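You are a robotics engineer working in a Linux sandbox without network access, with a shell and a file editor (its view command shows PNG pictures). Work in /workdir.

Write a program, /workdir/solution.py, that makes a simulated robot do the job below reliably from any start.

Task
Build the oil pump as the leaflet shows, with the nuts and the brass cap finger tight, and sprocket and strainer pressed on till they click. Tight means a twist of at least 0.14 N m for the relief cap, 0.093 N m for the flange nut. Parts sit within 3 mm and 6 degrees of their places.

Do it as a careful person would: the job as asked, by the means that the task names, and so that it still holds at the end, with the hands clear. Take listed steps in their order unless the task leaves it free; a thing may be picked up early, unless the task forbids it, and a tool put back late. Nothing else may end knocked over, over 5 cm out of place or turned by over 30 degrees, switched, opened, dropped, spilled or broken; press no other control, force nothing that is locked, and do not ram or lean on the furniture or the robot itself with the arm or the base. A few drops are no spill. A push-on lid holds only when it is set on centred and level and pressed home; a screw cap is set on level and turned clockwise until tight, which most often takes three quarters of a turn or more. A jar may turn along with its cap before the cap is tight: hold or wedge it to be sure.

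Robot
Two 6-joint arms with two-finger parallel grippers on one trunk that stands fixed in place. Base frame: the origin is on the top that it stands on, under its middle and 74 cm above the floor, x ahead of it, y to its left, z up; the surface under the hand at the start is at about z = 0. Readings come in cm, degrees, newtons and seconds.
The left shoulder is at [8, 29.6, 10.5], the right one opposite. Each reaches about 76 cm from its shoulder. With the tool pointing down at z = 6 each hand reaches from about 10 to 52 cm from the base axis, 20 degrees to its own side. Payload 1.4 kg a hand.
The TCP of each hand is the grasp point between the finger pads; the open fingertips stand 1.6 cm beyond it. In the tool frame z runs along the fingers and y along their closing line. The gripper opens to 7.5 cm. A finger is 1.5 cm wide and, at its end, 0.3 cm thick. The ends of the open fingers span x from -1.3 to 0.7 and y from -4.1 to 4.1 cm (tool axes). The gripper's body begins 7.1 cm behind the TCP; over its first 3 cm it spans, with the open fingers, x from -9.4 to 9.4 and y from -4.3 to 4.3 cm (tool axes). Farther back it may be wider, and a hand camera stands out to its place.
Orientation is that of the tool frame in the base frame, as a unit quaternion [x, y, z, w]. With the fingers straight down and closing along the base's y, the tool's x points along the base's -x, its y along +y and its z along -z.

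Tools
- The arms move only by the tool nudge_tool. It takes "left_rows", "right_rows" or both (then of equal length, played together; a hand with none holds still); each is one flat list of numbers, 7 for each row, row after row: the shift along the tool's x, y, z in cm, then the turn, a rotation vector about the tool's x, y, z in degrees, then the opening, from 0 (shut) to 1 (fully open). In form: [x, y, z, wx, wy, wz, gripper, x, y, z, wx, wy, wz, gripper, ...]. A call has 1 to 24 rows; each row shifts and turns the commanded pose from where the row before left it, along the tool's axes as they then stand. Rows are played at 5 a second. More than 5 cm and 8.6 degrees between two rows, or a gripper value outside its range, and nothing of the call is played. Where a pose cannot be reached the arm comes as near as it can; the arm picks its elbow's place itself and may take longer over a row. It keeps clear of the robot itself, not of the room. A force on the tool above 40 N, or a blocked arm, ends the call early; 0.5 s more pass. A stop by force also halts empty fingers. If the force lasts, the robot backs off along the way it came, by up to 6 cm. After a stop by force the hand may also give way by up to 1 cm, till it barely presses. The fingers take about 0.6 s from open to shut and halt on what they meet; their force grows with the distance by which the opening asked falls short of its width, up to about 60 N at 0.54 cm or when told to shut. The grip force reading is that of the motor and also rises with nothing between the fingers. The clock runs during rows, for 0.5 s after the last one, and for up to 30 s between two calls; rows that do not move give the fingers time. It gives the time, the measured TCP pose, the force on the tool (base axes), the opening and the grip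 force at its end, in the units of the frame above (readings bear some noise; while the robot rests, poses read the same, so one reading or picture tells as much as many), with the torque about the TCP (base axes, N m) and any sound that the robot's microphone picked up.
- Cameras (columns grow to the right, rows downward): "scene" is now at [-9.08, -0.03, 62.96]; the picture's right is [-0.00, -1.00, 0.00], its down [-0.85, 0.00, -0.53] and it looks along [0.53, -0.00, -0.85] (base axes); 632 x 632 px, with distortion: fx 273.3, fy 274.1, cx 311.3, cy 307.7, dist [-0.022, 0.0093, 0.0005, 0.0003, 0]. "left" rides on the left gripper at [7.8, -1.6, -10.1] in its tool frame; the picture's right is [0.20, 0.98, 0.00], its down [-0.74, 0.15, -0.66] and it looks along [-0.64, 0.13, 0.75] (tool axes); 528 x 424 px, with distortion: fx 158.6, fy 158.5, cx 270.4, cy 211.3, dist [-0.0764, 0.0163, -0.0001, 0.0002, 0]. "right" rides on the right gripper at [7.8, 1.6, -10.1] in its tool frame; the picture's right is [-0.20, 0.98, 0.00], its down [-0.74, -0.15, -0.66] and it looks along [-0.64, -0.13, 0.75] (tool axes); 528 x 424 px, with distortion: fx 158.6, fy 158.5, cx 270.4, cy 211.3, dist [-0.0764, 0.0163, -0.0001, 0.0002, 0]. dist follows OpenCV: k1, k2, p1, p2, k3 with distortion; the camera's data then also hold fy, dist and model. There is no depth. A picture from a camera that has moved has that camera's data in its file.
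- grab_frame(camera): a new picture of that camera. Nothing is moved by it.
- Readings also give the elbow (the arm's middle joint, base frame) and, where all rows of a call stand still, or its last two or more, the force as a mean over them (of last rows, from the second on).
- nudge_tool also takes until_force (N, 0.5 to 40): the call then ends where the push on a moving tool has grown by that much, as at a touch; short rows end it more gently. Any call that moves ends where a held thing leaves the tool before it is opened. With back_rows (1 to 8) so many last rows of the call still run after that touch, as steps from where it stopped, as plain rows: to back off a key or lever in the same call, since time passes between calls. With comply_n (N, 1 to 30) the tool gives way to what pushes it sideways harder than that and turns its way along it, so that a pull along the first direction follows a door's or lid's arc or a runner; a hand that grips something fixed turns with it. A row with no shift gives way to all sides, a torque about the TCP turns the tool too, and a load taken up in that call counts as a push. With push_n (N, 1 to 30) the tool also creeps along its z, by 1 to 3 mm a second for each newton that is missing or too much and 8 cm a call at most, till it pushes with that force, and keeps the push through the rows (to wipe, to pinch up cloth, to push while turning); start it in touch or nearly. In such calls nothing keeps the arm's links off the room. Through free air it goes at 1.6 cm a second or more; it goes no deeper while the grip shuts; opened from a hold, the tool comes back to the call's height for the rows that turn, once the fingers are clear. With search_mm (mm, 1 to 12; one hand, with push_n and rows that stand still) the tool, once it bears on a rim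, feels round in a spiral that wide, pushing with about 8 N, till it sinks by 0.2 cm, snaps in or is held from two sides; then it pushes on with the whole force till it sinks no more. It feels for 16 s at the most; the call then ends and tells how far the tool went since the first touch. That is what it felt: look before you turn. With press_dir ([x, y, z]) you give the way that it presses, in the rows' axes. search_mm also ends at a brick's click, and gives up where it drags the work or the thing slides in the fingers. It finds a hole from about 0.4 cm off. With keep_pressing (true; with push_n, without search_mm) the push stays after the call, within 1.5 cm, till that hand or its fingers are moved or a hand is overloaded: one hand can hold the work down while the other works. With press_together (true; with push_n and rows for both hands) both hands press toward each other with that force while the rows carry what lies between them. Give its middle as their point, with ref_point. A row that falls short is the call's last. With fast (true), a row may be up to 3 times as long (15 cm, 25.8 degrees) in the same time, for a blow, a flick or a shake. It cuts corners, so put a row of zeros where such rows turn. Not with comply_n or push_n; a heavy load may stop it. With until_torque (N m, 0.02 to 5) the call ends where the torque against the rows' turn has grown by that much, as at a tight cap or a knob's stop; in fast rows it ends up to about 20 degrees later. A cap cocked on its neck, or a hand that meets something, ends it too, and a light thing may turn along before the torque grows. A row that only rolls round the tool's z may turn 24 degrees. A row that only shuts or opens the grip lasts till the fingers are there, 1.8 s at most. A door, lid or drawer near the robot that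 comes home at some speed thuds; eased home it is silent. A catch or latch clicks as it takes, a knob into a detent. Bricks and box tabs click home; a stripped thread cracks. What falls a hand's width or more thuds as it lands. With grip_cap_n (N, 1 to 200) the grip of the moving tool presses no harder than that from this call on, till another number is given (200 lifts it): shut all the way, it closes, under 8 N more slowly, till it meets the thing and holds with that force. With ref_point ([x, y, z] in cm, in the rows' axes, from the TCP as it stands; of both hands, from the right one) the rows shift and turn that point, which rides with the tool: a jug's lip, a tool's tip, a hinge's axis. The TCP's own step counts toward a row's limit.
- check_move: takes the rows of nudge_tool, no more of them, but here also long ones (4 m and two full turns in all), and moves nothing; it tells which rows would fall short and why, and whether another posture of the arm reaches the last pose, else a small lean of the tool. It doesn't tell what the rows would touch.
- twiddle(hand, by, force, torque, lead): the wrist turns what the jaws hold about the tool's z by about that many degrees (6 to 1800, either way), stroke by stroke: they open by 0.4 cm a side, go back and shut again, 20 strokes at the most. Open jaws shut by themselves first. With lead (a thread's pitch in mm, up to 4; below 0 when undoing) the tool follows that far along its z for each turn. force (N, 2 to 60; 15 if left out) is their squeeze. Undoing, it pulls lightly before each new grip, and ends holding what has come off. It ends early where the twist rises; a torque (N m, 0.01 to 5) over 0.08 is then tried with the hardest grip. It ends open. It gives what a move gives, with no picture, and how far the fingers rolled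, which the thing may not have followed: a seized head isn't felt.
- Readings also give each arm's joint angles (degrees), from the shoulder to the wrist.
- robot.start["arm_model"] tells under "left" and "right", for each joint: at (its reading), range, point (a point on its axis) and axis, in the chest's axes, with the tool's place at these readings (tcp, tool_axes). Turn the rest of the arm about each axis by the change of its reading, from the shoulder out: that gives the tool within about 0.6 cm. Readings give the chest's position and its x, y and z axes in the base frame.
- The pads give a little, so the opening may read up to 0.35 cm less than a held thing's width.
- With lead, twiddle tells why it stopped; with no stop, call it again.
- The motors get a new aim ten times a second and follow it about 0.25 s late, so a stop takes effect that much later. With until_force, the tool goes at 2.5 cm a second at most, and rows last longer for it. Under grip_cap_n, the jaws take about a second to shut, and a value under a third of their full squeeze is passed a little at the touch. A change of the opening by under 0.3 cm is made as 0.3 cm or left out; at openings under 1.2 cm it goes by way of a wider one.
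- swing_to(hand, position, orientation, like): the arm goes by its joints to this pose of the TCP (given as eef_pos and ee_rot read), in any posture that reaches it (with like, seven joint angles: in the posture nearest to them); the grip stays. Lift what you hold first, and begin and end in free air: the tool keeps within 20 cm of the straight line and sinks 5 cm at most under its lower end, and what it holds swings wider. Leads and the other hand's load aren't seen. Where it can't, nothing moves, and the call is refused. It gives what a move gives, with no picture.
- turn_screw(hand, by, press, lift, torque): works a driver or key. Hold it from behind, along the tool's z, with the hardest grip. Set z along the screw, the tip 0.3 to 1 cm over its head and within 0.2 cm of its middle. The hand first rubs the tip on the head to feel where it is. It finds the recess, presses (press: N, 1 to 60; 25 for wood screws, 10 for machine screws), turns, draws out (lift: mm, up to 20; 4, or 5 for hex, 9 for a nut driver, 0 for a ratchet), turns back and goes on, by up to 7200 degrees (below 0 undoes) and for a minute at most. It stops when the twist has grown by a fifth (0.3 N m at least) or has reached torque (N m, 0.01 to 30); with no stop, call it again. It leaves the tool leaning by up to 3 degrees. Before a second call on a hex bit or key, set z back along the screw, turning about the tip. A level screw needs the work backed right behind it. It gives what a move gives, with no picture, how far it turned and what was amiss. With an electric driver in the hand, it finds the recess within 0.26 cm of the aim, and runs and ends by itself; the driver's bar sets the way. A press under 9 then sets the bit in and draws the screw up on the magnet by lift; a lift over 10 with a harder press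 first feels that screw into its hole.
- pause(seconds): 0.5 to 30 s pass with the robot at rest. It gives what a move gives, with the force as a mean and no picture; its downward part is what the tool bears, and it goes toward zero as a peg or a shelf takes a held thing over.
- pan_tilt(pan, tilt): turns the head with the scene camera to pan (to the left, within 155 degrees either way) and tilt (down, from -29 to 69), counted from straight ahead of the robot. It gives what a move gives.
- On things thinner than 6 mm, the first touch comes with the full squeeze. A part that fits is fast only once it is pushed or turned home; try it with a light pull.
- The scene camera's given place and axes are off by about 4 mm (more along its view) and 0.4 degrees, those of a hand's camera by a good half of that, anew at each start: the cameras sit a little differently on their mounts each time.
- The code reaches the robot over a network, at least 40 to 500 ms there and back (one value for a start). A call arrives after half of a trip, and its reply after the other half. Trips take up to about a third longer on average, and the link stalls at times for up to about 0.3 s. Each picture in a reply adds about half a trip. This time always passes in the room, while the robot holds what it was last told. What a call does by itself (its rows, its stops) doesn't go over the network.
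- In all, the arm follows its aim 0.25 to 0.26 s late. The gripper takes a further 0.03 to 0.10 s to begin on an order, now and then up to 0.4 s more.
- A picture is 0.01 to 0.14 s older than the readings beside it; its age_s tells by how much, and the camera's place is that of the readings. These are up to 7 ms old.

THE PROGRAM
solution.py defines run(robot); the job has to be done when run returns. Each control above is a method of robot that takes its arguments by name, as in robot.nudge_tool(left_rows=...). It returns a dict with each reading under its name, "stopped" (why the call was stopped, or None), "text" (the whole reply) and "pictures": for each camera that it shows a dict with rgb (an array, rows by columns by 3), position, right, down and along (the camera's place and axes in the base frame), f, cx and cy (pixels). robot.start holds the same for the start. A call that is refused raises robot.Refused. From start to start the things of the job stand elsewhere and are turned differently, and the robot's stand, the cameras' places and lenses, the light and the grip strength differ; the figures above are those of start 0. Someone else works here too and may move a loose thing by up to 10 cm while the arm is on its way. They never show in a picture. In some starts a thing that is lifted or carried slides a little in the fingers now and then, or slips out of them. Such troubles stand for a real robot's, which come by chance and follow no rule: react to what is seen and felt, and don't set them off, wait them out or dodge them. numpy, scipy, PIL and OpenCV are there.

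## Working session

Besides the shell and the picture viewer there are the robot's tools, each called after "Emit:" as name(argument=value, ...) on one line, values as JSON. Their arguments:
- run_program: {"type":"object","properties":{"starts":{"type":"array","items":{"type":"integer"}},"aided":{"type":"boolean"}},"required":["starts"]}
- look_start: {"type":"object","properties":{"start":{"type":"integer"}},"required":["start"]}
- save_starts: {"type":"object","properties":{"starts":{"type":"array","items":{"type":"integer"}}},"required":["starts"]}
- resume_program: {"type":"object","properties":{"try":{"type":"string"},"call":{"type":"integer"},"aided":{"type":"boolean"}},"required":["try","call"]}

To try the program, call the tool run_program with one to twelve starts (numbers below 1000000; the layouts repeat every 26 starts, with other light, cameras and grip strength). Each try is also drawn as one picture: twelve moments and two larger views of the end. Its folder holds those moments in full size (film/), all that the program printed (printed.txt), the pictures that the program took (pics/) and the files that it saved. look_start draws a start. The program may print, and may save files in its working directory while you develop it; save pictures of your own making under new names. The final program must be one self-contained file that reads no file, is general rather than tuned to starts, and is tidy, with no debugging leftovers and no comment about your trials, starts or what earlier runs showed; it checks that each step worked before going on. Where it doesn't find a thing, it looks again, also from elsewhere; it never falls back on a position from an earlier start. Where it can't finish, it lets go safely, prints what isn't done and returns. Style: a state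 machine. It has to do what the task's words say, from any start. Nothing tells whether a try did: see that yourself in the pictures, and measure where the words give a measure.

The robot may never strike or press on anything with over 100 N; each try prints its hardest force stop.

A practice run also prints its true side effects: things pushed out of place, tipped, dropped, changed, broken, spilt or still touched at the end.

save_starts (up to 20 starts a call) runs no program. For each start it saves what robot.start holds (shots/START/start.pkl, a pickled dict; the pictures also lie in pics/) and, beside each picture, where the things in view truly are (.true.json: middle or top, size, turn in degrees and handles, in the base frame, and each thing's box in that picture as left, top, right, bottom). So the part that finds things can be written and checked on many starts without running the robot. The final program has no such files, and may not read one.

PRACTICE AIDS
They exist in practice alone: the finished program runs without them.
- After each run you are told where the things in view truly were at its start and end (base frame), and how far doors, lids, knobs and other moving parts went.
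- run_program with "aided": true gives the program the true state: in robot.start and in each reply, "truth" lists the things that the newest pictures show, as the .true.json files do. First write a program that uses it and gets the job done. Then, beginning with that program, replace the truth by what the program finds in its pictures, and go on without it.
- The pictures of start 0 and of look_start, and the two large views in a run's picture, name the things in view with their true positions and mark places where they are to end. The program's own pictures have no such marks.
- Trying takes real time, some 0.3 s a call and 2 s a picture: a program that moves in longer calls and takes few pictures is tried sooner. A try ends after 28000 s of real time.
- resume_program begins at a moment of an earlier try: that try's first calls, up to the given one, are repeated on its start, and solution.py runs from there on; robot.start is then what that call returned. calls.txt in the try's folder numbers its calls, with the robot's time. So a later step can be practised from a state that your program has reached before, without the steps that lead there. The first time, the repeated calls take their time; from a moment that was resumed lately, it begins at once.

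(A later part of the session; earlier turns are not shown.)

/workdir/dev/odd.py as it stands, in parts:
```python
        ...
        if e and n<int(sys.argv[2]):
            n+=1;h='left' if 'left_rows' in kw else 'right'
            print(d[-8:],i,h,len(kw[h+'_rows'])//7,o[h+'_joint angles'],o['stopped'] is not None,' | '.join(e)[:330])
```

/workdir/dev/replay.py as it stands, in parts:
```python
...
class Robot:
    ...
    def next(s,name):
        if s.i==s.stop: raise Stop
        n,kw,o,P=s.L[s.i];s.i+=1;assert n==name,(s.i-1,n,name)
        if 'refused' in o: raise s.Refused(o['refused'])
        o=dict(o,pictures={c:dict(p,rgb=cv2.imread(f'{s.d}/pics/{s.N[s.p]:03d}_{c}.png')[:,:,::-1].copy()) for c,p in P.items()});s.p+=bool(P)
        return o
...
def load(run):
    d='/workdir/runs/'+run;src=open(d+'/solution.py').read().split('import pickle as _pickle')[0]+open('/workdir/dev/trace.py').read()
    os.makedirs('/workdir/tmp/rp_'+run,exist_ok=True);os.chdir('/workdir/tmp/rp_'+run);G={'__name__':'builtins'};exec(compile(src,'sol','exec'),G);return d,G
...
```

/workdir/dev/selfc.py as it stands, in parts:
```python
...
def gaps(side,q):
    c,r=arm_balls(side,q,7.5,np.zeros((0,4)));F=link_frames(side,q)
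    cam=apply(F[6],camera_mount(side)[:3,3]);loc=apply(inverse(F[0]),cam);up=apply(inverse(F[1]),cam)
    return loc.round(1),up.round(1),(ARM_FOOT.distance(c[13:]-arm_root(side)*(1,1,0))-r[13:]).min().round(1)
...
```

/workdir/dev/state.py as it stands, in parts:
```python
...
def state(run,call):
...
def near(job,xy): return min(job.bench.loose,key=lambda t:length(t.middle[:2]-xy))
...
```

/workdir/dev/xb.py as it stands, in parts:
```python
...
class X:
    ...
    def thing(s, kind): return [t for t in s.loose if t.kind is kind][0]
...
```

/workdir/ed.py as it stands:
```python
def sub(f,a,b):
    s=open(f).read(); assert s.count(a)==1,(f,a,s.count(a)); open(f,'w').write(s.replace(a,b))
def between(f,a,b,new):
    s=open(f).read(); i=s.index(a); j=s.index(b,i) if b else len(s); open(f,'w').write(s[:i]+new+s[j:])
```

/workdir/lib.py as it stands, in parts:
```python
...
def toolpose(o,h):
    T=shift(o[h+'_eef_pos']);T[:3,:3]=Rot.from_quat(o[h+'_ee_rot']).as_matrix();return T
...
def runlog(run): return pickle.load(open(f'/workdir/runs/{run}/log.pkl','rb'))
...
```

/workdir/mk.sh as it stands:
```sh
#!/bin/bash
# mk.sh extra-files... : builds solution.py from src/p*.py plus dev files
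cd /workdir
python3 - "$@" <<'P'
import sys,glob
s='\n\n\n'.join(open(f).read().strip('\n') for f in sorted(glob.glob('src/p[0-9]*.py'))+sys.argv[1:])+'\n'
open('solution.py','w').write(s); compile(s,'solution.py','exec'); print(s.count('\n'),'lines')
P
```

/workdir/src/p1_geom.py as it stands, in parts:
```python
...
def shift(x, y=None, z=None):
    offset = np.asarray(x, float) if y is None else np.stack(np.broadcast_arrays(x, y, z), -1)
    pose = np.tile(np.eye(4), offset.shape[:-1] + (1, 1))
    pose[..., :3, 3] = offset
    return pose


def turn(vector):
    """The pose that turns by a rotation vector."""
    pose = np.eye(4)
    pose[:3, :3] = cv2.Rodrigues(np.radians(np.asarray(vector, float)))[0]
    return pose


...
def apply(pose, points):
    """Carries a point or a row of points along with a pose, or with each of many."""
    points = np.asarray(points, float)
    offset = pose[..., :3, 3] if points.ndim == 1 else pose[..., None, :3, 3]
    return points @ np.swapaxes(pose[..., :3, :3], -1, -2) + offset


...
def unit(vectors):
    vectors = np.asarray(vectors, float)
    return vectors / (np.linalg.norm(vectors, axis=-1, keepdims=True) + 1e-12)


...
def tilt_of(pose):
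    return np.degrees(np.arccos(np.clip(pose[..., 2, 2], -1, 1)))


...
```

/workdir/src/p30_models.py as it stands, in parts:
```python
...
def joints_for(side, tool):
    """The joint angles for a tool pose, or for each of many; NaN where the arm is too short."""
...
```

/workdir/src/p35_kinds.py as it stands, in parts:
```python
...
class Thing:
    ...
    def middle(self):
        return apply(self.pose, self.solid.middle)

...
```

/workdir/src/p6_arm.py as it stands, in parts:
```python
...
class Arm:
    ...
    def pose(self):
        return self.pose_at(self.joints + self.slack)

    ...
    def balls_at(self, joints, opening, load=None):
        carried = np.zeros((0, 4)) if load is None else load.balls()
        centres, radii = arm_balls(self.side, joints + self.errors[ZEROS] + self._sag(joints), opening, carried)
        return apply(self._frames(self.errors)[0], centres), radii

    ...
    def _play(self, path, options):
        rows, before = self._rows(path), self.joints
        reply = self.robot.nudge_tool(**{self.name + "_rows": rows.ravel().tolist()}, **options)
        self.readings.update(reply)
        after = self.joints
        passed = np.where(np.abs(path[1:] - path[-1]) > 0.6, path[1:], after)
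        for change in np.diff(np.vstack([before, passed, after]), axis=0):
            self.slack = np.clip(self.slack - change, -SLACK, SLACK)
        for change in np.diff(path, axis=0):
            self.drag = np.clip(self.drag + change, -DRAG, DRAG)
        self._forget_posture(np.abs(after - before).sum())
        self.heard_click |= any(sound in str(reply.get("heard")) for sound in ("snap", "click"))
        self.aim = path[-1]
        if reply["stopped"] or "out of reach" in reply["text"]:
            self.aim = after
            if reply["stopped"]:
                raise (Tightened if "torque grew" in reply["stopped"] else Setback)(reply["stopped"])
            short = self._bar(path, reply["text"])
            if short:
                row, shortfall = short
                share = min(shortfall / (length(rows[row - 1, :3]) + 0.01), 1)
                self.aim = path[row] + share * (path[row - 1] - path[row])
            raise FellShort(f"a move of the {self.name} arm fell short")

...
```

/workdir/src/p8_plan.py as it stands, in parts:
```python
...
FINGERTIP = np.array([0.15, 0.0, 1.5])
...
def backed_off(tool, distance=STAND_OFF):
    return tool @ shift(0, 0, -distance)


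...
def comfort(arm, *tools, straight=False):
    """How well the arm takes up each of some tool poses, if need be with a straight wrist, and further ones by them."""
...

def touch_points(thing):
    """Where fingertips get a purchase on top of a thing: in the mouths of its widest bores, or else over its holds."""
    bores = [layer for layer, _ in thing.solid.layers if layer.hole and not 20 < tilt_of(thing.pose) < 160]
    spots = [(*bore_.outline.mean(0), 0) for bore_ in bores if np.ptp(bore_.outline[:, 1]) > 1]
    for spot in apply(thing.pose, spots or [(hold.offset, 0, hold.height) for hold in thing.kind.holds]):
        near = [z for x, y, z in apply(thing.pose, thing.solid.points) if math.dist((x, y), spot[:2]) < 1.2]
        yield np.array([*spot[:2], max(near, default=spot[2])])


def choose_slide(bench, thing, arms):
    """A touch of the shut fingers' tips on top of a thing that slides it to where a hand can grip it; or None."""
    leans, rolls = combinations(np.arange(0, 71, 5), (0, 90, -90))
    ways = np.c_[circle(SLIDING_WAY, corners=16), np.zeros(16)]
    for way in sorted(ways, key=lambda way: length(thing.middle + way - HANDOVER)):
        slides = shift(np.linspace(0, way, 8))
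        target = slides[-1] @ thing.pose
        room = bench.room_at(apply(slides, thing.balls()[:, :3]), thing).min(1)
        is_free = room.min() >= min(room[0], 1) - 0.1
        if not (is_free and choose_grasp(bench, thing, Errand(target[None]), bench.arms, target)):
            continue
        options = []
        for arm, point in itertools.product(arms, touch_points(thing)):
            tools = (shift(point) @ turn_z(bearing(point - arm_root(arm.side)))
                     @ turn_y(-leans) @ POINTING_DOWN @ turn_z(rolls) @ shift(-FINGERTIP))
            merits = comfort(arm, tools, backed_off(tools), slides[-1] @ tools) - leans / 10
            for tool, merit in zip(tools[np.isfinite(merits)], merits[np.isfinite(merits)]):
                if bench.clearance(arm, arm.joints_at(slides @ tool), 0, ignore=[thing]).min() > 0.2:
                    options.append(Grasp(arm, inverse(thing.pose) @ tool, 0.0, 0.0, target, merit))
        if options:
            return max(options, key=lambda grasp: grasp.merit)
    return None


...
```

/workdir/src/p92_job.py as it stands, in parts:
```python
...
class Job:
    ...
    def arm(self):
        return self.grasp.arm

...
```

```bash
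cd /workdir && for s in 1033 45 71 149; do echo $s; grep -h -E "TIP|END [0-9.-]+ lag|  grasp" runs/043_start$s/trace.txt | sed -E 's/ w 0.0 0.0 merit [-0-9.]+//; s/\.0,/,/g; s/\] \[[-0-9, .]+\] to.*/]/' | cut -c1-150; done; sed -n 1,6p dev/crops.py; grep -n "^FINGER\b" -A14 src/p30_models.py | cut -c1-150
```

```text
1033
[145 183]   grasp left lean 44.92 q [-35, 64, 45, 25, 93, -88.0]
[154 196]    TIP down 0.57 238 [-0.06, -0.09, 0.15] tipz 1.46 lag [1.5, 1.48, 4.2] [-1.8, -1.2, 3.5, -0.02] ('T', [59.2, 73.4, 0.7], 172, 0)
[155 201]    END 0.18 lag [1.09, 2.03, 2.93] [2.3, 3.5, 2.8, -0.01]
[172 220]   grasp left lean 44.92 q [-44, 62, 48, 23, 86, 86.0]
[183 235]    TIP down 0.76 230 [0.05, 0.06, 0.03] tipz 1.46 lag [2.07, 1.71, 5.15] [3.4, 2.2, 5.7, 0.03] ('T', [59, 73.1, 0.7], 172, 0)
[184 240]    END 0.12 lag [1.63, 2.95, 3.83] [3.1, 3.9, 3.5, -0.02]
[200 258]   grasp left lean 44.94 q [-44, 62, 49, 23, 86, 86.0]
[210 272]    TIP down 0.74 231 [-0.01, 0.11, 0.03] tipz 1.33 lag [2.57, 2.06, 6.13] [1.2, 2.3, 7.9, 0.02] ('T', [58.9, 73, 0.7], 172, 0)
[211 276]    END 0.11 lag [2.16, 3.61, 4.9] [6.2, 7.4, 2.9, 0.0]
[227 294]   grasp left lean 44.91 q [-44, 60, 53, 21, 86, 86.0]
[236 308]    TIP down 0.73 240 [0.03, 0.24, 0.02] tipz 1.27 lag [3.02, 2.52, 6.86] [-0.8, -0.3, 7.7, -0.01] ('T', [58.5, 72.2, 0.7], 172, 0)
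[237 312]    END -0.02 lag [2.79, 4.26, 5.57] [2.7, 4.3, 4, 0.03]
[270 352]   grasp left lean 39.94 q [-44, 62, 46, 31, 87, 85.0]
[282 368]    TIP down 0.72 248 [0.07, 0.29, 0.01] tipz 1.24 lag [3.4, 2.73, 7.2] [-1.1, -1.1, 7.7, 0.07] ('T', [58.1, 71.5, 0.7], 173, 0)
[283 373]    END -0.1 lag [3.3, 4.69, 5.84] [2.9, 4.8, 5, 0.12]
[316 413]   grasp left lean 39.92 q [-43, 58, 53, 28, 87, 85.0]
[325 427]    TIP down 0.74 247 [-0.21, 0.28, 0.03] tipz 1.23 lag [3.9, 3.13, 7.8] [-0.2, -1.5, 8, 0.07] ('T', [57.6, 70.4, 0.7], 173, 0)
[326 432]    END -0.09 lag [3.83, 5.07, 6.46] [6.5, 6.9, 6.3, -0.01]
[355 469]   grasp left lean 45.0 w 2.16 3.96 merit 2.72 q [-34, 60, 46, 30, 107, 17.0]
45
[141 159]   grasp left lean 44.96 q [-44, 62, 48, 24, 87, 86.0]
[151 171]    TIP down 0.74 239 [-0.07, 0.18, 0.03] tipz 1.36 lag [1.63, 1.31, 4.15] [-0.5, -2.1, 1.6, 0.05] ('T', [59.2, 73.4, 0.7], 172, 0)
[152 175]    END 0.42 lag [1.49, 2.03, 3.23] [2.6, 4, 2.3, -0.03]
[169 193]   grasp left lean 45.0 w 2.16 3.96 merit -0.16 q [-34, 63, 41, 32, 107, 16.0]
71
[169 203]   grasp left lean 45.01 q [-44, 63, 46, 24, 87, 86.0]
[179 216]    TIP down 0.63 234 [0.22, 0.15, 0.09] tipz 1.49 lag [1.61, 1.35, 4.2] [-3.2, -3.2, 3.7, 0.02] ('T', [59.2, 73.4, 0.7], 172, 0)
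[180 220]    END 0.57 lag [1.4, 2.09, 3.3] [0.9, 2.4, 1.9, -0.02]
[197 240]   grasp left lean 34.99 q [-43, 61, 43, 39, 88, 86.0]
[206 252]    TIP down 0.58 255 [-0.12, 0.15, 0.11] tipz 1.48 lag [1.97, 1.48, 4.27] [0.2, -0.7, 4.4, 0.02] ('T', [57.5, 69.6, 0.7], 173, 0)
[207 256]    END 1.5 lag [2.33, 2.77, 4.28] [1.4, 3, 5.1, -0.04]
[223 275]   grasp left lean 37.5 w 2.16 3.96 merit 2.07 q [-34, 55, 52, 35, 97, 8.0]
149
[141 153]   grasp left lean 44.91 q [-44, 63, 45, 25, 87, 86.0]
[152 165]    TIP down 0.78 232 [-0.02, 0.03, 0.1] tipz 1.47 lag [1.6, 1.37, 4.21] [1, 1.6, 4, -0.02] ('T', [59.2, 73.4, 0.7], 172, 0)
[153 170]    END 0.19 lag [1.23, 2.36, 2.95] [6.5, 7, 1.5, -0.01]
[170 187]   grasp left lean 44.94 q [-44, 61, 50, 22, 87, 86.0]
[180 199]    TIP down 0.76 242 [0, 0.26, 0.06] tipz 1.36 lag [2.07, 1.76, 5.17] [-0.6, -0.9, 4.3, 0.01] ('T', [58.9, 72.9, 0.7], 173, 0)
[181 203]    END 0.1 lag [1.63, 2.88, 3.91] [1.6, 5.2, 3.7, 0.01]
[197 218]   grasp left lean 44.95 q [-44, 60, 52, 21, 87, 86.0]
[207 230]    TIP down 0.77 234 [0.02, 0.13, 0.03] tipz 1.27 lag [2.45, 2.23, 6.0] [-5.3, -5.5, 5.1, 0.06] ('T', [58.8, 72.6, 0.7], 173, 0)
[208 235]    END 0.06 lag [2.22, 3.71, 4.8] [4.8, 6.4, 3.6, 0.03]
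[224 251]   grasp left lean 44.96 q [-44, 60, 53, 21, 87, 86.0]
[234 263]    TIP down 0.76 238 [0.05, 0.19, 0.03] tipz 1.25 lag [3.05, 2.54, 7.01] [0.9, 0.4, 8.4, 0.04] ('T', [58.7, 72.5, 0.7], 173, 0)
[235 267]    END -0.06 lag [2.8, 4.42, 5.69] [2.7, 4.5, 4.1, 0.03]
[264 296]   grasp left lean 44.96 q [-44, 59, 53, 21, 87, 86.0]
[274 309]    TIP down 0.75 230 [0.07, 0.06, 0.05] tipz 1.2 lag [3.54, 2.89, 7.83] [-1, -1.1, 7.5, 0.05] ('T', [58.6, 72.4, 0.7], 173, 0)
[275 313]    END -0.12 lag [3.28, 4.66, 6.5] [3.2, 6.6, 5.2, 0.01]
[304 342]   grasp left lean 39.95 q [-44, 62, 44, 32, 87, 86.0]
[314 355]    TIP down 0.72 237 [0.12, 0.12, -0.03] tipz 1.13 lag [3.88, 3.16, 8.15] [2.2, 2.7, 8.4, 0.02] ('T', [58.2, 71.8, 0.7], 174, 0)
[315 359]    END -0.22 lag [3.76, 5.39, 6.78] [2.9, 6.3, 5.7, 0.05]
[344 389]   grasp left lean 39.93 q [-44, 60, 49, 30, 87, 86.0]
[354 402]    TIP down 0.73 242 [0.03, 0.11, 0.01] tipz 1.11 lag [3.97, 3.09, 7.99] [-1, -1.8, 7.9, 0.03] ('T', [57.8, 71.3, 0.7], 174, 0)
[355 407]    END 1.13 lag [4.59, 4.98, 7.96] [3, 4.5, 8.3, -0.02]
[375 430]   grasp left lean 37.5 w 2.16 3.96 merit 0.8 q [-36, 62, 39, 41, 96, 7.0]
"""crops.py RUN out x y z r first last"""
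import sys; sys.path.insert(0,'/workdir')
from lib import *
run,out=sys.argv[1:3]; x,y,z,r,a,b=map(float,sys.argv[3:9])
fs=sorted(glob.glob(f'runs/{run}/pics/*.png'),key=lambda f:int(f.split('/')[-1].split('_')[0]))
ims=[]
94:FINGER = ((-4.81, -5.87, 0.65, 0.286, 2.244), (-1.25, -3.02, 0.65, 0.11, 0.761),
95-          (1.27, -0.60, 0.65, -0.013, 0.311), (1.374, -0.16, 0.50, -0.018, 0.15))
96-POLE = Solid([Layer(rectangle(6, 6), 3, 66, rectangle(18, 8, -6))], 5)
97-POLE_FOOT = Solid([Layer(rectangle(10, 10), 0, 3)], 5)
98-ARM_FOOT = Solid([Layer(rectangle(8, 21), 0, 1.5), Layer(circle(6, corners=12), 1.5, 12)], 5)
99-# The robot keeps its hands from these boxes on either side: the middle of each, half its size and the distance.
100-GUARDED = (((5.75, 30, 0), (0, 6.8, 2.8), 5.7), ((7.4, 30, 0), (0, 0, 10.8), 5.9), ((-0.6, 0, 0), (0, 0, 2.8), 6.7))
101-
102-
103-@lru_cache(maxsize=64)
104-def fingers(opening):
105-    layers = []
106-    for side in (-1, 1):
107-        rings = [rectangle(front - back, outer - inner, (front + back) / 2, side * (opening + inner + outer) / 2)
108-                 for _, back, front, inner, outer in FINGER]
```

```bash
cd /workdir && cp -r src bak/src_0330 && python3 - <<'P'
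from ed import sub
f='src/p8_plan.py'
sub(f, '''def touch_points(thing):
    """Where fingertips get a purchase on top of a thing: in the mouths of its widest bores, or else over its holds."""
''', '''def touch_points(thing, way):
    """Yields where fingertips get a purchase on a thing, and how good a one.

    The best is behind the edge of its top; the others are in the mouths of its widest bores, or else over its holds.
    """
    points = apply(thing.pose, thing.solid.points)
    top = points[points[:, 2] > points[:, 2].max() - 0.1]
    yield top[np.argmin(top @ way)] - 0.5 * unit(way), 2.0
''')
sub(f, '''        near = [z for x, y, z in apply(thing.pose, thing.solid.points) if math.dist((x, y), spot[:2]) < 1.2]
        yield np.array([*spot[:2], max(near, default=spot[2])])
''', '''        near = [z for x, y, z in points if math.dist((x, y), spot[:2]) < 1.2]
        yield np.array([*spot[:2], max(near, default=spot[2])]), 0.0
''')
sub(f, "for arm, point in itertools.product(arms, touch_points(thing)):", "for arm, (point, purchase) in itertools.product(arms, touch_points(thing, way)):")
sub(f, "merits = comfort(arm, tools, backed_off(tools), slides[-1] @ tools) - leans / 10", "merits = comfort(arm, tools, backed_off(tools), slides[-1] @ tools) - leans / 10 + purchase")
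P
sed -n 185,222p src/p8_plan.py; grep -n "only the other hand" -B8 -A3 src/p92_job.py; grep -l "slid \[40" runs/0*/trace.txt; grep -h -B8 "slid \[40" runs/0*/trace.txt | grep "  grasp" | cut -c1-170; ./mk.sh dev/trace.py dev/slides.py
```

```text
def touch_points(thing, way):
    """Yields where fingertips get a purchase on a thing, and how good a one.

    The best is behind the edge of its top; the others are in the mouths of its widest bores, or else over its holds.
    """
    points = apply(thing.pose, thing.solid.points)
    top = points[points[:, 2] > points[:, 2].max() - 0.1]
    yield top[np.argmin(top @ way)] - 0.5 * unit(way), 2.0
    bores = [layer for layer, _ in thing.solid.layers if layer.hole and not 20 < tilt_of(thing.pose) < 160]
    spots = [(*bore_.outline.mean(0), 0) for bore_ in bores if np.ptp(bore_.outline[:, 1]) > 1]
    for spot in apply(thing.pose, spots or [(hold.offset, 0, hold.height) for hold in thing.kind.holds]):
        near = [z for x, y, z in points if math.dist((x, y), spot[:2]) < 1.2]
        yield np.array([*spot[:2], max(near, default=spot[2])]), 0.0


def choose_slide(bench, thing, arms):
    """A touch of the shut fingers' tips on top of a thing that slides it to where a hand can grip it; or None."""
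    leans, rolls = combinations(np.arange(0, 71, 5), (0, 90, -90))
    ways = np.c_[circle(SLIDING_WAY, corners=16), np.zeros(16)]
    for way in sorted(ways, key=lambda way: length(thing.middle + way - HANDOVER)):
        slides = shift(np.linspace(0, way, 8))
        target = slides[-1] @ thing.pose
        room = bench.room_at(apply(slides, thing.balls()[:, :3]), thing).min(1)
        is_free = room.min() >= min(room[0], 1) - 0.1
        if not (is_free and choose_grasp(bench, thing, Errand(target[None]), bench.arms, target)):
            continue
        options = []
        for arm, (point, purchase) in itertools.product(arms, touch_points(thing, way)):
            tools = (shift(point) @ turn_z(bearing(point - arm_root(arm.side)))
                     @ turn_y(-leans) @ POINTING_DOWN @ turn_z(rolls) @ shift(-FINGERTIP))
            merits = comfort(arm, tools, backed_off(tools), slides[-1] @ tools) - leans / 10 + purchase
            for tool, merit in zip(tools[np.isfinite(merits)], merits[np.isfinite(merits)]):
                if bench.clearance(arm, arm.joints_at(slides @ tool), 0, ignore=[thing]).min() > 0.2:
                    options.append(Grasp(arm, inverse(thing.pose) @ tool, 0.0, 0.0, target, merit))
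        if options:
            return max(options, key=lambda grasp: grasp.merit)
    return None

130-                                          self.kinds_to_do())
131-        self.thing, self.grasp = self.plan(parts, [arm] if arm else [])
132-        if self.grasp is None:
133-            raise Setback(f"there is no {self.step.kind.name} to be gripped where it was seen")
134-        if self.grasp.width:
135-            return State.TAKE
136-        _, grasp = self.plan(parts, [other for other in self.bench.arms if other is not arm])
137-        if grasp and grasp.width:
138:            raise Setback(f"only the other hand can grip the {self.step.kind.name}")
139-        return State.SLIDE
140-
141-    def slide(self):
runs/022_start70/trace.txt
runs/027_start96/trace.txt
runs/034_start122/trace.txt
[530 990]   grasp left lean 0.0 w 0.0 0.0 merit 0.79 q [26.0, 25.0, 96.0, 58.0, 91.0, -82.0] [36.0, 28.0, 93.0, 59.0, 91.0, -71.0] to [38.23, 12.52, 0.01]
[629 822]   grasp left lean 0.0 w 0.0 0.0 merit 0.76 q [26.0, 25.0, 97.0, 58.0, 91.0, -83.0] [36.0, 27.0, 94.0, 59.0, 91.0, -72.0] to [37.5, 12.26, 0.0]
[420 474]   grasp left lean 0.0 w 0.0 0.0 merit 0.76 q [26.0, 25.0, 97.0, 58.0, 91.0, -83.0] [36.0, 27.0, 93.0, 59.0, 91.0, -72.0] to [38.15, 11.42, -0.0]
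2721 lines
```

Emit:
run_program(starts=[1033,45,149,25,77,181], aided=true)

```text
start 1033: the program ran to its end; ended at 227 s after 174 calls; force stops 0; side effects: none; picture: runs/044_start1033/film.png
truly, at the start (base frame, cm): long shaft gear middle [36.2, 71.1, 3.7], turned 72.0 degrees; short shaft gear middle [34.5, 65.3, 2.4], turned -180.0 degrees; pump cover middle [22.7, 41.5, 1.1], turned -71.0 degrees; relief piston middle [47.7, 14.6, 2.1], turned 126.0 degrees; relief spring middle [37.5, 17.4, 1.3], turned 105.0 degrees; flange nut middle [41.0, 22.6, 0.6], turned 147.0 degrees; flange nut middle [33.7, 18.8, 0.6], turned -124.0 degrees; flange nut middle [21.2, 20.7, 0.6], turned -33.0 degrees; relief cap middle [36.8, 3.2, 1.5], turned -163.0 degrees; drive sprocket middle [59.2, 73.4, 0.7], turned 172.0 degrees; oil strainer middle [25.7, 56.2, 1.6], turned -120.0 degrees; leaflet middle [63.3, 30.4, 13.3], turned -84.0 degrees; engine oil bottle middle [73.0, -20.0, 10.2], turned -89.0 degrees
truly, at the end (base frame, cm): long shaft gear middle [36.2, 71.1, 3.7], turned 72.0 degrees; short shaft gear middle [34.5, 65.3, 2.4], turned -180.0 degrees; pump cover middle [22.7, 41.5, 1.1], turned -71.0 degrees; relief piston middle [47.7, 14.6, 2.1], turned 126.0 degrees; relief spring middle [37.5, 17.4, 1.3], turned 105.0 degrees; flange nut middle [41.0, 22.6, 0.6], turned 147.0 degrees; flange nut middle [33.7, 18.8, 0.6], turned -124.0 degrees; flange nut middle [21.2, 20.7, 0.6], turned -33.0 degrees; relief cap middle [36.8, 3.2, 1.5], turned -163.0 degrees; drive sprocket middle [56.4, 67.9, 0.7], turned 172.0 degrees; oil strainer middle [25.7, 56.2, 1.6], turned -120.0 degrees
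Not done: drive sprocket, long shaft gear, short shaft gear, pump cover, flange nut, flange nut, flange nut, relief piston, relief spring, relief cap, oil strainer

start 45: the program ran to its end; ended at 213 s after 184 calls; force stops 0; side effects: none; picture: runs/044_start45/film.png
truly, at the start (base frame, cm): long shaft gear middle [36.2, 71.1, 3.7], turned 72.0 degrees; short shaft gear middle [34.5, 65.3, 2.4], turned -180.0 degrees; pump cover middle [22.7, 41.5, 1.1], turned -71.0 degrees; relief piston middle [47.7, 14.6, 2.1], turned 126.0 degrees; relief spring middle [37.5, 17.4, 1.3], turned 105.0 degrees; flange nut middle [41.0, 22.6, 0.6], turned 147.0 degrees; flange nut middle [33.7, 18.8, 0.6], turned -124.0 degrees; flange nut middle [21.2, 20.7, 0.6], turned -33.0 degrees; relief cap middle [36.8, 3.2, 1.5], turned -163.0 degrees; drive sprocket middle [59.2, 73.4, 0.7], turned 172.0 degrees; oil strainer middle [25.7, 56.2, 1.6], turned -120.0 degrees; leaflet middle [63.3, 30.4, 13.3], turned -84.0 degrees; engine oil bottle middle [73.0, -20.0, 10.2], turned -89.0 degrees
truly, at the end (base frame, cm): long shaft gear middle [36.2, 71.1, 3.7], turned 72.0 degrees; short shaft gear middle [34.5, 65.3, 2.4], turned -180.0 degrees; pump cover middle [22.7, 41.5, 1.1], turned -71.0 degrees; relief piston middle [47.7, 14.6, 2.1], turned 126.0 degrees; relief spring middle [37.5, 17.4, 1.3], turned 105.0 degrees; flange nut middle [41.0, 22.6, 0.6], turned 147.0 degrees; flange nut middle [33.7, 18.8, 0.6], turned -124.0 degrees; flange nut middle [21.2, 20.7, 0.6], turned -33.0 degrees; relief cap middle [36.8, 3.2, 1.5], turned -163.0 degrees; drive sprocket middle [56.4, 68.0, 0.7], turned 172.0 degrees; oil strainer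 middle [25.7, 56.2, 1.6], turned -120.0 degrees
Not done: drive sprocket, long shaft gear, short shaft gear, pump cover, flange nut, flange nut, flange nut, relief piston, relief spring, relief cap, oil strainer

start 149: the program ran to its end; ended at 194 s after 171 calls; force stops 0; side effects: none; picture: runs/044_start149/film.png
truly, at the start (base frame, cm): long shaft gear middle [36.2, 71.1, 3.7], turned 72.0 degrees; short shaft gear middle [34.5, 65.3, 2.4], turned -180.0 degrees; pump cover middle [22.7, 41.5, 1.1], turned -71.0 degrees; relief piston middle [47.7, 14.6, 2.1], turned 126.0 degrees; relief spring middle [37.5, 17.4, 1.3], turned 105.0 degrees; flange nut middle [41.0, 22.6, 0.6], turned 147.0 degrees; flange nut middle [33.7, 18.8, 0.6], turned -124.0 degrees; flange nut middle [21.2, 20.7, 0.6], turned -33.0 degrees; relief cap middle [36.8, 3.2, 1.5], turned -163.0 degrees; drive sprocket middle [59.2, 73.4, 0.7], turned 172.0 degrees; oil strainer middle [25.7, 56.2, 1.6], turned -120.0 degrees; leaflet middle [63.3, 30.4, 13.3], turned -84.0 degrees; engine oil bottle middle [73.0, -20.0, 10.2], turned -89.0 degrees
truly, at the end (base frame, cm): long shaft gear middle [36.2, 71.1, 3.7], turned 72.0 degrees; short shaft gear middle [34.5, 65.3, 2.4], turned -180.0 degrees; pump cover middle [22.7, 41.5, 1.1], turned -71.0 degrees; relief piston middle [47.7, 14.6, 2.1], turned 126.0 degrees; relief spring middle [37.5, 17.4, 1.3], turned 105.0 degrees; flange nut middle [41.0, 22.6, 0.6], turned 147.0 degrees; flange nut middle [33.7, 18.8, 0.6], turned -124.0 degrees; flange nut middle [21.2, 20.7, 0.6], turned -33.0 degrees; relief cap middle [36.8, 3.2, 1.5], turned -163.0 degrees; drive sprocket middle [56.3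, 68.2, 0.7], turned 170.0 degrees; oil strainer middle [25.7, 56.2, 1.6], turned -120.0 degrees
Not done: drive sprocket, long shaft gear, short shaft gear, pump cover, flange nut, flange nut, flange nut, relief piston, relief spring, relief cap, oil strainer

start 25: the program ran to its end; ended at 239 s after 208 calls; force stops 0; side effects: none; picture: runs/044_start25/film.png
truly, at the start (base frame, cm): long shaft gear middle [45.0, 26.0, 3.7], turned -137.0 degrees; short shaft gear middle [55.2, 33.6, 2.4], turned 79.0 degrees; pump cover middle [72.5, 7.7, 1.1], turned -176.0 degrees; relief piston middle [20.8, 10.0, 2.1], turned 172.0 degrees; relief spring middle [24.6, -8.6, 1.3], turned 19.0 degrees; flange nut middle [0.9, -13.4, 0.6], turned -166.0 degrees; flange nut middle [39.9, -12.0, 0.6], turned 18.0 degrees; flange nut middle [43.6, -9.0, 0.6], turned -27.0 degrees; relief cap middle [30.1, 13.7, 1.5], turned -53.0 degrees; drive sprocket middle [62.2, 38.8, 0.7], turned -133.0 degrees; oil strainer middle [45.7, -3.0, 2.1], turned 145.0 degrees; leaflet middle [52.4, -20.6, 13.3], turned -133.0 degrees; engine oil bottle middle [19.8, -62.2, 10.2], turned -134.0 degrees
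truly, at the end (base frame, cm): long shaft gear middle [45.0, 26.0, 3.7], turned -137.0 degrees; short shaft gear middle [50.8, 39.8, 1.8], turned 40.0 degrees; pump cover middle [66.9, 7.0, 1.1], turned 171.0 degrees; relief piston middle [20.8, 10.0, 2.1], turned 172.0 degrees; relief spring middle [24.6, -8.6, 1.3], turned 19.0 degrees; flange nut middle [0.9, -13.4, 0.6], turned -166.0 degrees; flange nut middle [39.9, -12.0, 0.6], turned 18.0 degrees; flange nut middle [43.6, -9.0, 0.6], turned -27.0 degrees; relief cap middle [30.1, 13.7, 1.5], turned -53.0 degrees; drive sprocket middle [62.2, 38.8, 0.7], turned -133.0 degrees; oil strainer middle [45.7, -3.0, 2.1], turned 145.0 degrees; engine oil bottle middle [19.8, -62.2, 10.2], turned -134.0 degrees
Not done: pump cover, flange nut, flange nut, flange nut, relief piston, relief spring, relief cap, drive sprocket, oil strainer, long shaft gear, short shaft gear

start 77: the program ran to its end; ended at 350 s after 224 calls; force stops 0; side effects: none; picture: runs/044_start77/film.png
truly, at the start (base frame, cm): long shaft gear middle [45.0, 26.0, 3.7], turned -137.0 degrees; short shaft gear middle [55.2, 33.6, 2.4], turned 79.0 degrees; pump cover middle [72.5, 7.7, 1.1], turned -176.0 degrees; relief piston middle [20.8, 10.0, 2.1], turned 172.0 degrees; relief spring middle [24.6, -8.6, 1.3], turned 19.0 degrees; flange nut middle [0.9, -13.4, 0.6], turned -166.0 degrees; flange nut middle [39.9, -12.0, 0.6], turned 18.0 degrees; flange nut middle [43.6, -9.0, 0.6], turned -27.0 degrees; relief cap middle [30.1, 13.7, 1.5], turned -53.0 degrees; drive sprocket middle [62.2, 38.8, 0.7], turned -133.0 degrees; oil strainer middle [45.7, -3.0, 2.1], turned 145.0 degrees; leaflet middle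 [52.4, -20.6, 13.3], turned -133.0 degrees; engine oil bottle middle [19.8, -62.2, 10.2], turned -134.0 degrees
truly, at the end (base frame, cm): long shaft gear middle [45.0, 26.0, 3.7], turned -137.0 degrees; short shaft gear middle [55.2, 33.6, 2.4], turned 79.0 degrees; pump cover middle [67.0, 7.0, 1.1], turned 174.0 degrees; relief piston middle [20.8, 10.0, 2.1], turned 172.0 degrees; relief spring middle [24.6, -8.6, 1.3], turned 19.0 degrees; flange nut middle [0.9, -13.4, 0.6], turned -166.0 degrees; flange nut middle [39.9, -12.0, 0.6], turned 18.0 degrees; flange nut middle [43.6, -9.0, 0.6], turned -27.0 degrees; relief cap middle [30.1, 13.7, 1.5], turned -53.0 degrees; drive sprocket middle [62.2, 38.8, 0.7], turned -133.0 degrees; oil strainer middle [45.7, -3.0, 2.1], turned 145.0 degrees; engine oil bottle middle [19.8, -62.2, 10.2], turned -134.0 degrees
Not done: pump cover, flange nut, flange nut, flange nut, relief piston, relief spring, relief cap, drive sprocket, oil strainer, long shaft gear, short shaft gear

start 181: the program ran to its end; ended at 283 s after 246 calls; force stops 0; side effects: none; picture: runs/044_start181/film.png
truly, at the start (base frame, cm): long shaft gear middle [45.0, 26.0, 3.7], turned -137.0 degrees; short shaft gear middle [55.2, 33.6, 2.4], turned 79.0 degrees; pump cover middle [72.5, 7.7, 1.1], turned -176.0 degrees; relief piston middle [20.8, 10.0, 2.1], turned 172.0 degrees; relief spring middle [24.6, -8.6, 1.3], turned 19.0 degrees; flange nut middle [0.9, -13.4, 0.6], turned -166.0 degrees; flange nut middle [39.9, -12.0, 0.6], turned 18.0 degrees; flange nut middle [43.6, -9.0, 0.6], turned -27.0 degrees; relief cap middle [30.1, 13.7, 1.5], turned -53.0 degrees; drive sprocket middle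 [62.2, 38.8, 0.7], turned -133.0 degrees; oil strainer middle [45.7, -3.0, 2.1], turned 145.0 degrees; leaflet middle [52.4, -20.6, 13.3], turned -133.0 degrees; engine oil bottle middle [19.8, -62.2, 10.2], turned -134.0 degrees
truly, at the end (base frame, cm): long shaft gear middle [45.0, 26.0, 3.7], turned -137.0 degrees; short shaft gear middle [55.2, 33.6, 2.4], turned 79.0 degrees; pump cover middle [66.6, 6.6, 1.1], turned 164.0 degrees; relief piston middle [20.8, 10.0, 2.1], turned 172.0 degrees; relief spring middle [24.6, -8.6, 1.3], turned 19.0 degrees; flange nut middle [0.9, -13.4, 0.6], turned -166.0 degrees; flange nut middle [39.9, -12.0, 0.6], turned 18.0 degrees; flange nut middle [43.6, -9.0, 0.6], turned -27.0 degrees; relief cap middle [30.1, 13.7, 1.5], turned -53.0 degrees; drive sprocket middle [62.2, 38.8, 0.7], turned -133.0 degrees; oil strainer middle [45.7, -3.0, 2.1], turned 145.0 degrees; engine oil bottle middle [19.8, -62.2, 10.2], turned -134.0 degrees
Not done: pump cover, flange nut, flange nut, flange nut, relief piston, relief spring, relief cap, drive sprocket, oil strainer, long shaft gear, short shaft gear
```

```bash
cd /workdir && grep -h -E "END [0-9.-]+ lag|slid " runs/044_start*/trace.txt | cut -c1-120; python3 - <<'P'
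import pickle,numpy as np
log=pickle.load(open('runs/044_start25/log.pkl','rb')); last=None; R={}
for i,(n,k,o,p) in enumerate(log):
    R.update(o)
    if p or i==0:
        for t in o.get('truth',[]):
            if t['name']=='short shaft gear': print(i,round(R['t']),t['centre'],t['tilt'],R['left_eef_pos'],R['right_eef_pos'])
R={};m=[]
for i,(n,k,o,p) in enumerate(log):
    R.update(o); m.append((round(float(np.linalg.norm(np.subtract(R['left_eef_pos'],[55.2,33.6,2.4]))),1),i))
    if o.get('heard'): print('heard',i,o['heard'])
print(sorted(m)[:5])
P
cat > dev/slide18.py <<'P'
from state import *
for run,call in (('034_start122',418),('027_start96',627)):
    job=state(run,call); t=near(job,(40.9,18.6)); g=choose_slide(job.bench,t,job.bench.arms)
    print(t.middle.round(1),g.arm.name,round(180-float(tilt_of(g.tool))),(apply(t.pose@g.tool,FINGERTIP)-t.pose[:3,3]).round(2),(g.target-t.pose)[:3,3].round(1),(t.pose@g.tool)[:3,:2].round(2).T,g.merit)
P
python3 dev/slide18.py
```

```text
[155 201]    END 1.38 lag [1.59, 2.23, 4.64] [4.6, 5.6, 3.2, -0.02]
[158 204]    slid [59.7, 73.72, 0.72] [57.02, 67.26, 0.72] ('T', [56.4, 67.9, 0.7], 172.0, 0)
[152 170]    END 1.26 lag [1.73, 2.34, 4.63] [2.6, 3.7, 3.8, -0.03]
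[155 173]    slid [59.62, 74.16, 0.72] [56.94, 67.69, 0.72] ('T', [56.3, 68.2, 0.7], 170.0, 0)
[198 231]    END 0.14 lag [1.62, 0.09, 1.74] [7.6, -1.6, -0.2, 0.02]
[201 233]    slid [72.69, 7.96, 1.06] [65.69, 7.96, 1.06] ('T', [72.3, 7.7, 1.1], -176.0, 0)
[228 264]    END 2.21 lag [3.09, -0.67, 4.86] [5.8, -1.7, 3.4, 0.0]
[231 266]    slid [72.6, 7.9, 1.08] [65.6, 7.9, 1.08] ('T', [66.6, 6.6, 1.1], 164.0, 0)
[189 217]    END 2.23 lag [2.46, -0.44, 3.75] [3.4, -1.1, 2.7, -0.01]
[192 219]    slid [72.51, 7.71, 1.12] [65.51, 7.71, 1.12] ('T', [66.9, 7.0, 1.1], 171.0, 0)
[165 190]    END 1.24 lag [1.68, 2.19, 4.53] [2.3, 3.1, 3.8, -0.04]
[168 193]    slid [58.92, 72.87, 0.71] [56.24, 66.4, 0.71] ('T', [56.4, 68.0, 0.7], 172.0, 0)
[205 320]    END 2.18 lag [2.58, -0.49, 3.77] [3.6, 0.2, 3.1, 0.0]
[208 324]    slid [72.7, 7.83, 1.09] [65.7, 7.83, 1.09] ('T', [67.0, 7.0, 1.1], 174.0, 0)
0 0 [55.2, 33.6, 2.4] 0 [39.36, 29.69, 11.77] [29.84, -24.33, 12.39]
4 3 [55.2, 33.6, 2.4] 0 [39.36, 29.68, 11.77] [22.66, -26.71, 12.79]
6 4 [55.2, 33.6, 2.4] 0 [39.36, 29.68, 11.77] [22.67, -26.75, 12.92]
8 5 [55.2, 33.6, 2.4] 0 [39.36, 29.67, 11.77] [22.67, -26.75, 12.92]
13 12 [55.2, 33.6, 2.4] 0 [23.16, 29.95, 12.97] [32.3, -29.93, 33.62]
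15 13 [55.2, 33.6, 2.4] 0 [23.14, 29.94, 12.96] [32.3, -29.93, 33.62]
17 14 [55.2, 33.6, 2.4] 0 [23.09, 29.92, 12.97] [32.3, -29.93, 33.62]
22 20 [55.2, 33.6, 2.4] 0 [32.44, 29.99, 33.69] [32.3, -29.93, 33.62]
24 22 [55.2, 33.6, 2.4] 0 [32.44, 29.99, 33.69] [32.3, -29.93, 33.62]
29 29 [55.2, 33.6, 2.4] 0 [32.44, 29.99, 33.69] [40.09, 1.77, 13.02]
33 33 [55.2, 33.6, 2.4] 0 [32.44, 29.99, 33.69] [38.72, 0.86, 13.03]
37 37 [55.2, 33.6, 2.4] 0 [32.44, 29.99, 33.69] [40.02, 1.95, 13.35]
44 46 [55.2, 33.6, 2.4] 0 [39.67, 4.49, 13.36] [32.45, -30.03, 33.75]
48 49 [55.2, 33.6, 2.4] 0 [38.62, 5.37, 13.11] [32.45, -30.03, 33.75]
52 53 [55.2, 33.6, 2.4] 0 [40.57, 4.55, 13.01] [32.45, -30.03, 33.75]
56 58 [55.2, 33.6, 2.4] 0 [32.6, 30.07, 33.83] [32.45, -30.03, 33.75]
60 63 [55.2, 33.6, 2.4] 0 [32.6, 30.07, 33.83] [48.54, -6.12, 10.93]
64 66 [55.2, 33.6, 2.4] 0 [32.6, 30.07, 33.83] [47.27, -6.31, 10.69]
68 70 [55.2, 33.6, 2.4] 0 [32.6, 30.07, 33.83] [44.16, -10.48, 10.59]
72 73 [55.2, 33.6, 2.4] 0 [32.6, 30.07, 33.83] [43.77, -10.82, 10.88]
76 79 [55.2, 33.6, 2.4] 0 [32.6, 30.07, 33.83] [40.45, -13.49, 10.62]
80 83 [55.2, 33.6, 2.4] 0 [32.6, 30.07, 33.83] [40.0, -13.93, 10.79]
84 89 [55.2, 33.6, 2.4] 0 [32.6, 30.07, 33.83] [26.04, -9.6, 10.85]
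88 92 [55.2, 33.6, 2.4] 0 [32.6, 30.07, 33.83] [25.59, -10.1, 10.83]
92 96 [55.2, 33.6, 2.4] 0 [32.6, 30.07, 33.83] [22.28, 9.22, 11.32]
96 99 [55.2, 33.6, 2.4] 0 [32.6, 30.07, 33.83] [22.13, 8.81, 11.21]
100 103 [55.2, 33.6, 2.4] 0 [32.6, 30.07, 33.83] [31.64, 12.75, 11.47]
104 106 [55.2, 33.6, 2.4] 0 [32.6, 30.07, 33.83] [30.82, 11.7, 10.92]
110 115 [55.2, 33.6, 2.4] 0 [45.27, 28.23, 10.62] [32.48, -29.8, 33.93]
114 118 [55.2, 33.6, 2.4] 0 [44.57, 28.3, 10.81] [32.48, -29.8, 33.93]
118 125 [55.2, 33.6, 2.4] 0 [54.46, 35.21, 10.54] [32.48, -29.8, 33.93]
122 128 [50.8, 39.8, 1.8] 90 [53.6, 34.14, 10.71] [32.48, -29.8, 33.93]
126 137 [50.8, 39.8, 1.8] 90 [55.45, 35.91, 10.46] [32.48, -29.8, 33.93]
130 140 [50.8, 39.8, 1.8] 90 [54.51, 35.35, 10.17] [32.48, -29.8, 33.93]
134 142 [50.8, 39.8, 1.8] 90 [58.36, 39.72, 10.39] [32.48, -29.8, 33.92]
138 146 [50.8, 39.8, 1.8] 90 [57.53, 37.28, 9.95] [32.48, -29.8, 33.92]
142 153 [50.8, 39.8, 1.8] 90 [50.32, 41.43, 10.29] [32.48, -29.8, 33.92]
146 157 [50.8, 39.8, 1.8] 90 [49.17, 40.59, 10.49] [32.48, -29.8, 33.92]
150 165 [50.8, 39.8, 1.8] 90 [63.42, 12.15, 10.21] [32.48, -29.8, 33.92]
154 168 [50.8, 39.8, 1.8] 90 [62.1, 8.49, 10.54] [32.48, -29.8, 33.92]
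160 179 [50.8, 39.8, 1.8] 90 [32.64, 30.08, 34.08] [1.44, -16.18, 13.43]
164 184 [50.8, 39.8, 1.8] 90 [32.64, 30.08, 34.08] [5.29, -12.15, 12.88]
170 194 [50.8, 39.8, 1.8] 90 [65.95, 12.24, 9.94] [32.6, -29.96, 33.63]
174 197 [50.8, 39.8, 1.8] 90 [63.98, 8.29, 9.95] [32.6, -29.96, 33.63]
180 204 [50.8, 39.8, 1.8] 90 [66.88, 8.76, 5.46] [32.6, -29.96, 33.63]
188 212 [50.8, 39.8, 1.8] 90 [69.51, 7.61, 2.77] [32.6, -29.96, 33.63]
190 217 [50.8, 39.8, 1.8] 90 [63.28, 8.06, 2.35] [32.6, -29.96, 33.63]
200 228 [50.8, 39.8, 1.8] 90 [62.43, 11.27, 9.32] [26.28, -47.15, 33.69]
204 231 [50.8, 39.8, 1.8] 90 [61.22, 9.22, 9.6] [26.28, -47.15, 33.69]
[(8.0, 128), (8.0, 129), (8.0, 130), (8.0, 131), (8.3, 116)]
[40.8 17.9  0.5] left 10 [-0.    0.    1.05] [-2.7 -6.5  0. ] [[-0.93  0.32 -0.17]
 [ 0.33  0.94 -0.  ]] 0.8233366533834905
[40.2 18.7  0.5] left 10 [0.   0.   1.05] [-2.7 -6.5  0. ] [[-0.94  0.31 -0.17]
 [ 0.31  0.95  0.  ]] 0.8186183864909677
```

```bash
cd /workdir && cat > dev/k25.py <<'P'
from state import *
np.set_printoptions(suppress=True,precision=1,linewidth=200)
L=runlog('044_start25'); job=state('044_start25',114); a=next(a for a in job.bench.arms if a.name=='left')
gear=np.array([55.2,33.6,4.2]); R={}
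for i,(n,k,o,p) in enumerate(L[:124]):
    if i>=114 and n=='nudge_tool' and 'left_rows' in k:
        T=toolpose(R,'left'); gaps=[]
        for r in np.reshape(k['left_rows'],(-1,7)):
            T=T@shift(r[:3])@turn(r[3:6]); c,rad=a.balls_at(joints_for(a.side,T)[None],7.5)
            gaps.append((np.linalg.norm(c[0]-gear,axis=1)-rad).min())
        print(i,n,len(gaps),'least gap to gear top',round(min(gaps),1))
    if i>=114 and 'left_contact_force' in o: print('   ',i,n,o['t'],o['left_eef_pos'],o['left_joint angles'],o['left_contact_force'],o.get('heard'),[(t['centre'],t['tilt']) for t in o.get('truth',[]) if t['name']=='short shaft gear'])
    R.update(o)
for run in sorted(glob.glob('/workdir/runs/*_start25')):
    try: L=pickle.load(open(run+'/log.pkl','rb'))
    except Exception: continue
    R={};m=[]
    for i,(n,k,o,p) in enumerate(L[:200]):
        R.update(o); m.append((round(float(np.linalg.norm(np.subtract(R['left_eef_pos'],[55.2,33.6,2.4]))),1),i))
    print(run,len(L),min(m),open(run+'/printed.txt').read()[:200].replace('\n','|'))
P
python3 dev/k25.py
```

```text
116 nudge_tool 5 least gap to gear top 5.4
    116 nudge_tool 124.3 [54.41, 35.19, 10.46] [-5.4, 39.9, 0.0, 55.6, 62.8, 91.8, -0.9] [-2.9, -1.3, -0.8] None [([55.2, 33.6, 2.4], 0)]
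    117 swing_to 125.2 [54.46, 35.21, 10.54] [-5.4, 39.9, 0.0, 55.4, 62.9, 91.9, -0.9] [-2.3, -1.4, -0.7] None [([55.2, 33.6, 2.4], 0)]
120 nudge_tool 6 least gap to gear top 5.4
    120 nudge_tool 127.6 [53.6, 34.16, 10.74] [-1.6, 42.9, 0.0, 49.4, 73.2, 110.2, 44.9] [6.0, -0.2, 1.6] None [([50.8, 39.8, 1.8], 90)]
    121 swing_to 128.4 [53.6, 34.14, 10.71] [-1.6, 42.9, 0.0, 49.4, 73.2, 110.2, 44.9] [-0.9, 1.0, 0.1] None [([50.8, 39.8, 1.8], 90)]
/workdir/runs/010_start25 25 (18.8, 0) 
/workdir/runs/042_start25 193 (8.1, 117) Not done: pump cover, flange nut, flange nut, flange nut, relief piston, relief spring, relief cap, drive sprocket, oil strainer, long shaft gear, short shaft gear|
/workdir/runs/044_start25 209 (8.0, 128) Not done: pump cover, flange nut, flange nut, flange nut, relief piston, relief spring, relief cap, drive sprocket, oil strainer, long shaft gear, short shaft gear|
```

```bash
cd /workdir && cat mk.sh && ./mk.sh && wc -l solution.py && awk 'length>120' solution.py | wc -l && diff bak/solution_0230.py solution.py
```

```text
#!/bin/bash
# mk.sh extra-files... : builds solution.py from src/p*.py plus dev files
cd /workdir
python3 - "$@" <<'P'
import sys,glob
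s='\n\n\n'.join(open(f).read().strip('\n') for f in sorted(glob.glob('src/p[0-9]*.py'))+sys.argv[1:])+'\n'
open('solution.py','w').write(s); compile(s,'solution.py','exec'); print(s.count('\n'),'lines')
P
2598 lines
2598 solution.py
0
1789,1790c1789,1796
< def touch_points(thing):
<     """Where fingertips get a purchase on top of a thing: in the mouths of its widest bores, or else over its holds."""
---
> def touch_points(thing, way):
>     """Yields where fingertips get a purchase on a thing, and how good a one.
> 
>     The best is behind the edge of its top; the others are in the mouths of its widest bores, or else over its holds.
>     """
>     points = apply(thing.pose, thing.solid.points)
>     top = points[points[:, 2] > points[:, 2].max() - 0.1]
>     yield top[np.argmin(top @ way)] - 0.5 * unit(way), 2.0
1794,1795c1800,1801
<         near = [z for x, y, z in apply(thing.pose, thing.solid.points) if math.dist((x, y), spot[:2]) < 1.2]
<         yield np.array([*spot[:2], max(near, default=spot[2])])
---
>         near = [z for x, y, z in points if math.dist((x, y), spot[:2]) < 1.2]
>         yield np.array([*spot[:2], max(near, default=spot[2])]), 0.0
1810c1816
<         for arm, point in itertools.product(arms, touch_points(thing)):
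---
>         for arm, (point, purchase) in itertools.product(arms, touch_points(thing, way)):
1813c1819
<             merits = comfort(arm, tools, backed_off(tools), slides[-1] @ tools) - leans / 10
---
>             merits = comfort(arm, tools, backed_off(tools), slides[-1] @ tools) - leans / 10 + purchase
2489c2495
<         if self.grasp is None or (grasp and grasp.width and not self.grasp.width):
---
>         if self.grasp is None:
2491c2497,2502
<         return State.TAKE if self.grasp.width else State.SLIDE
---
>         if self.grasp.width:
>             return State.TAKE
>         _, grasp = self.plan(parts, [other for other in self.bench.arms if other is not arm])
>         if grasp and grasp.width:
>             raise Setback(f"only the other hand can grip the {self.step.kind.name}")
>         return State.SLIDE
```

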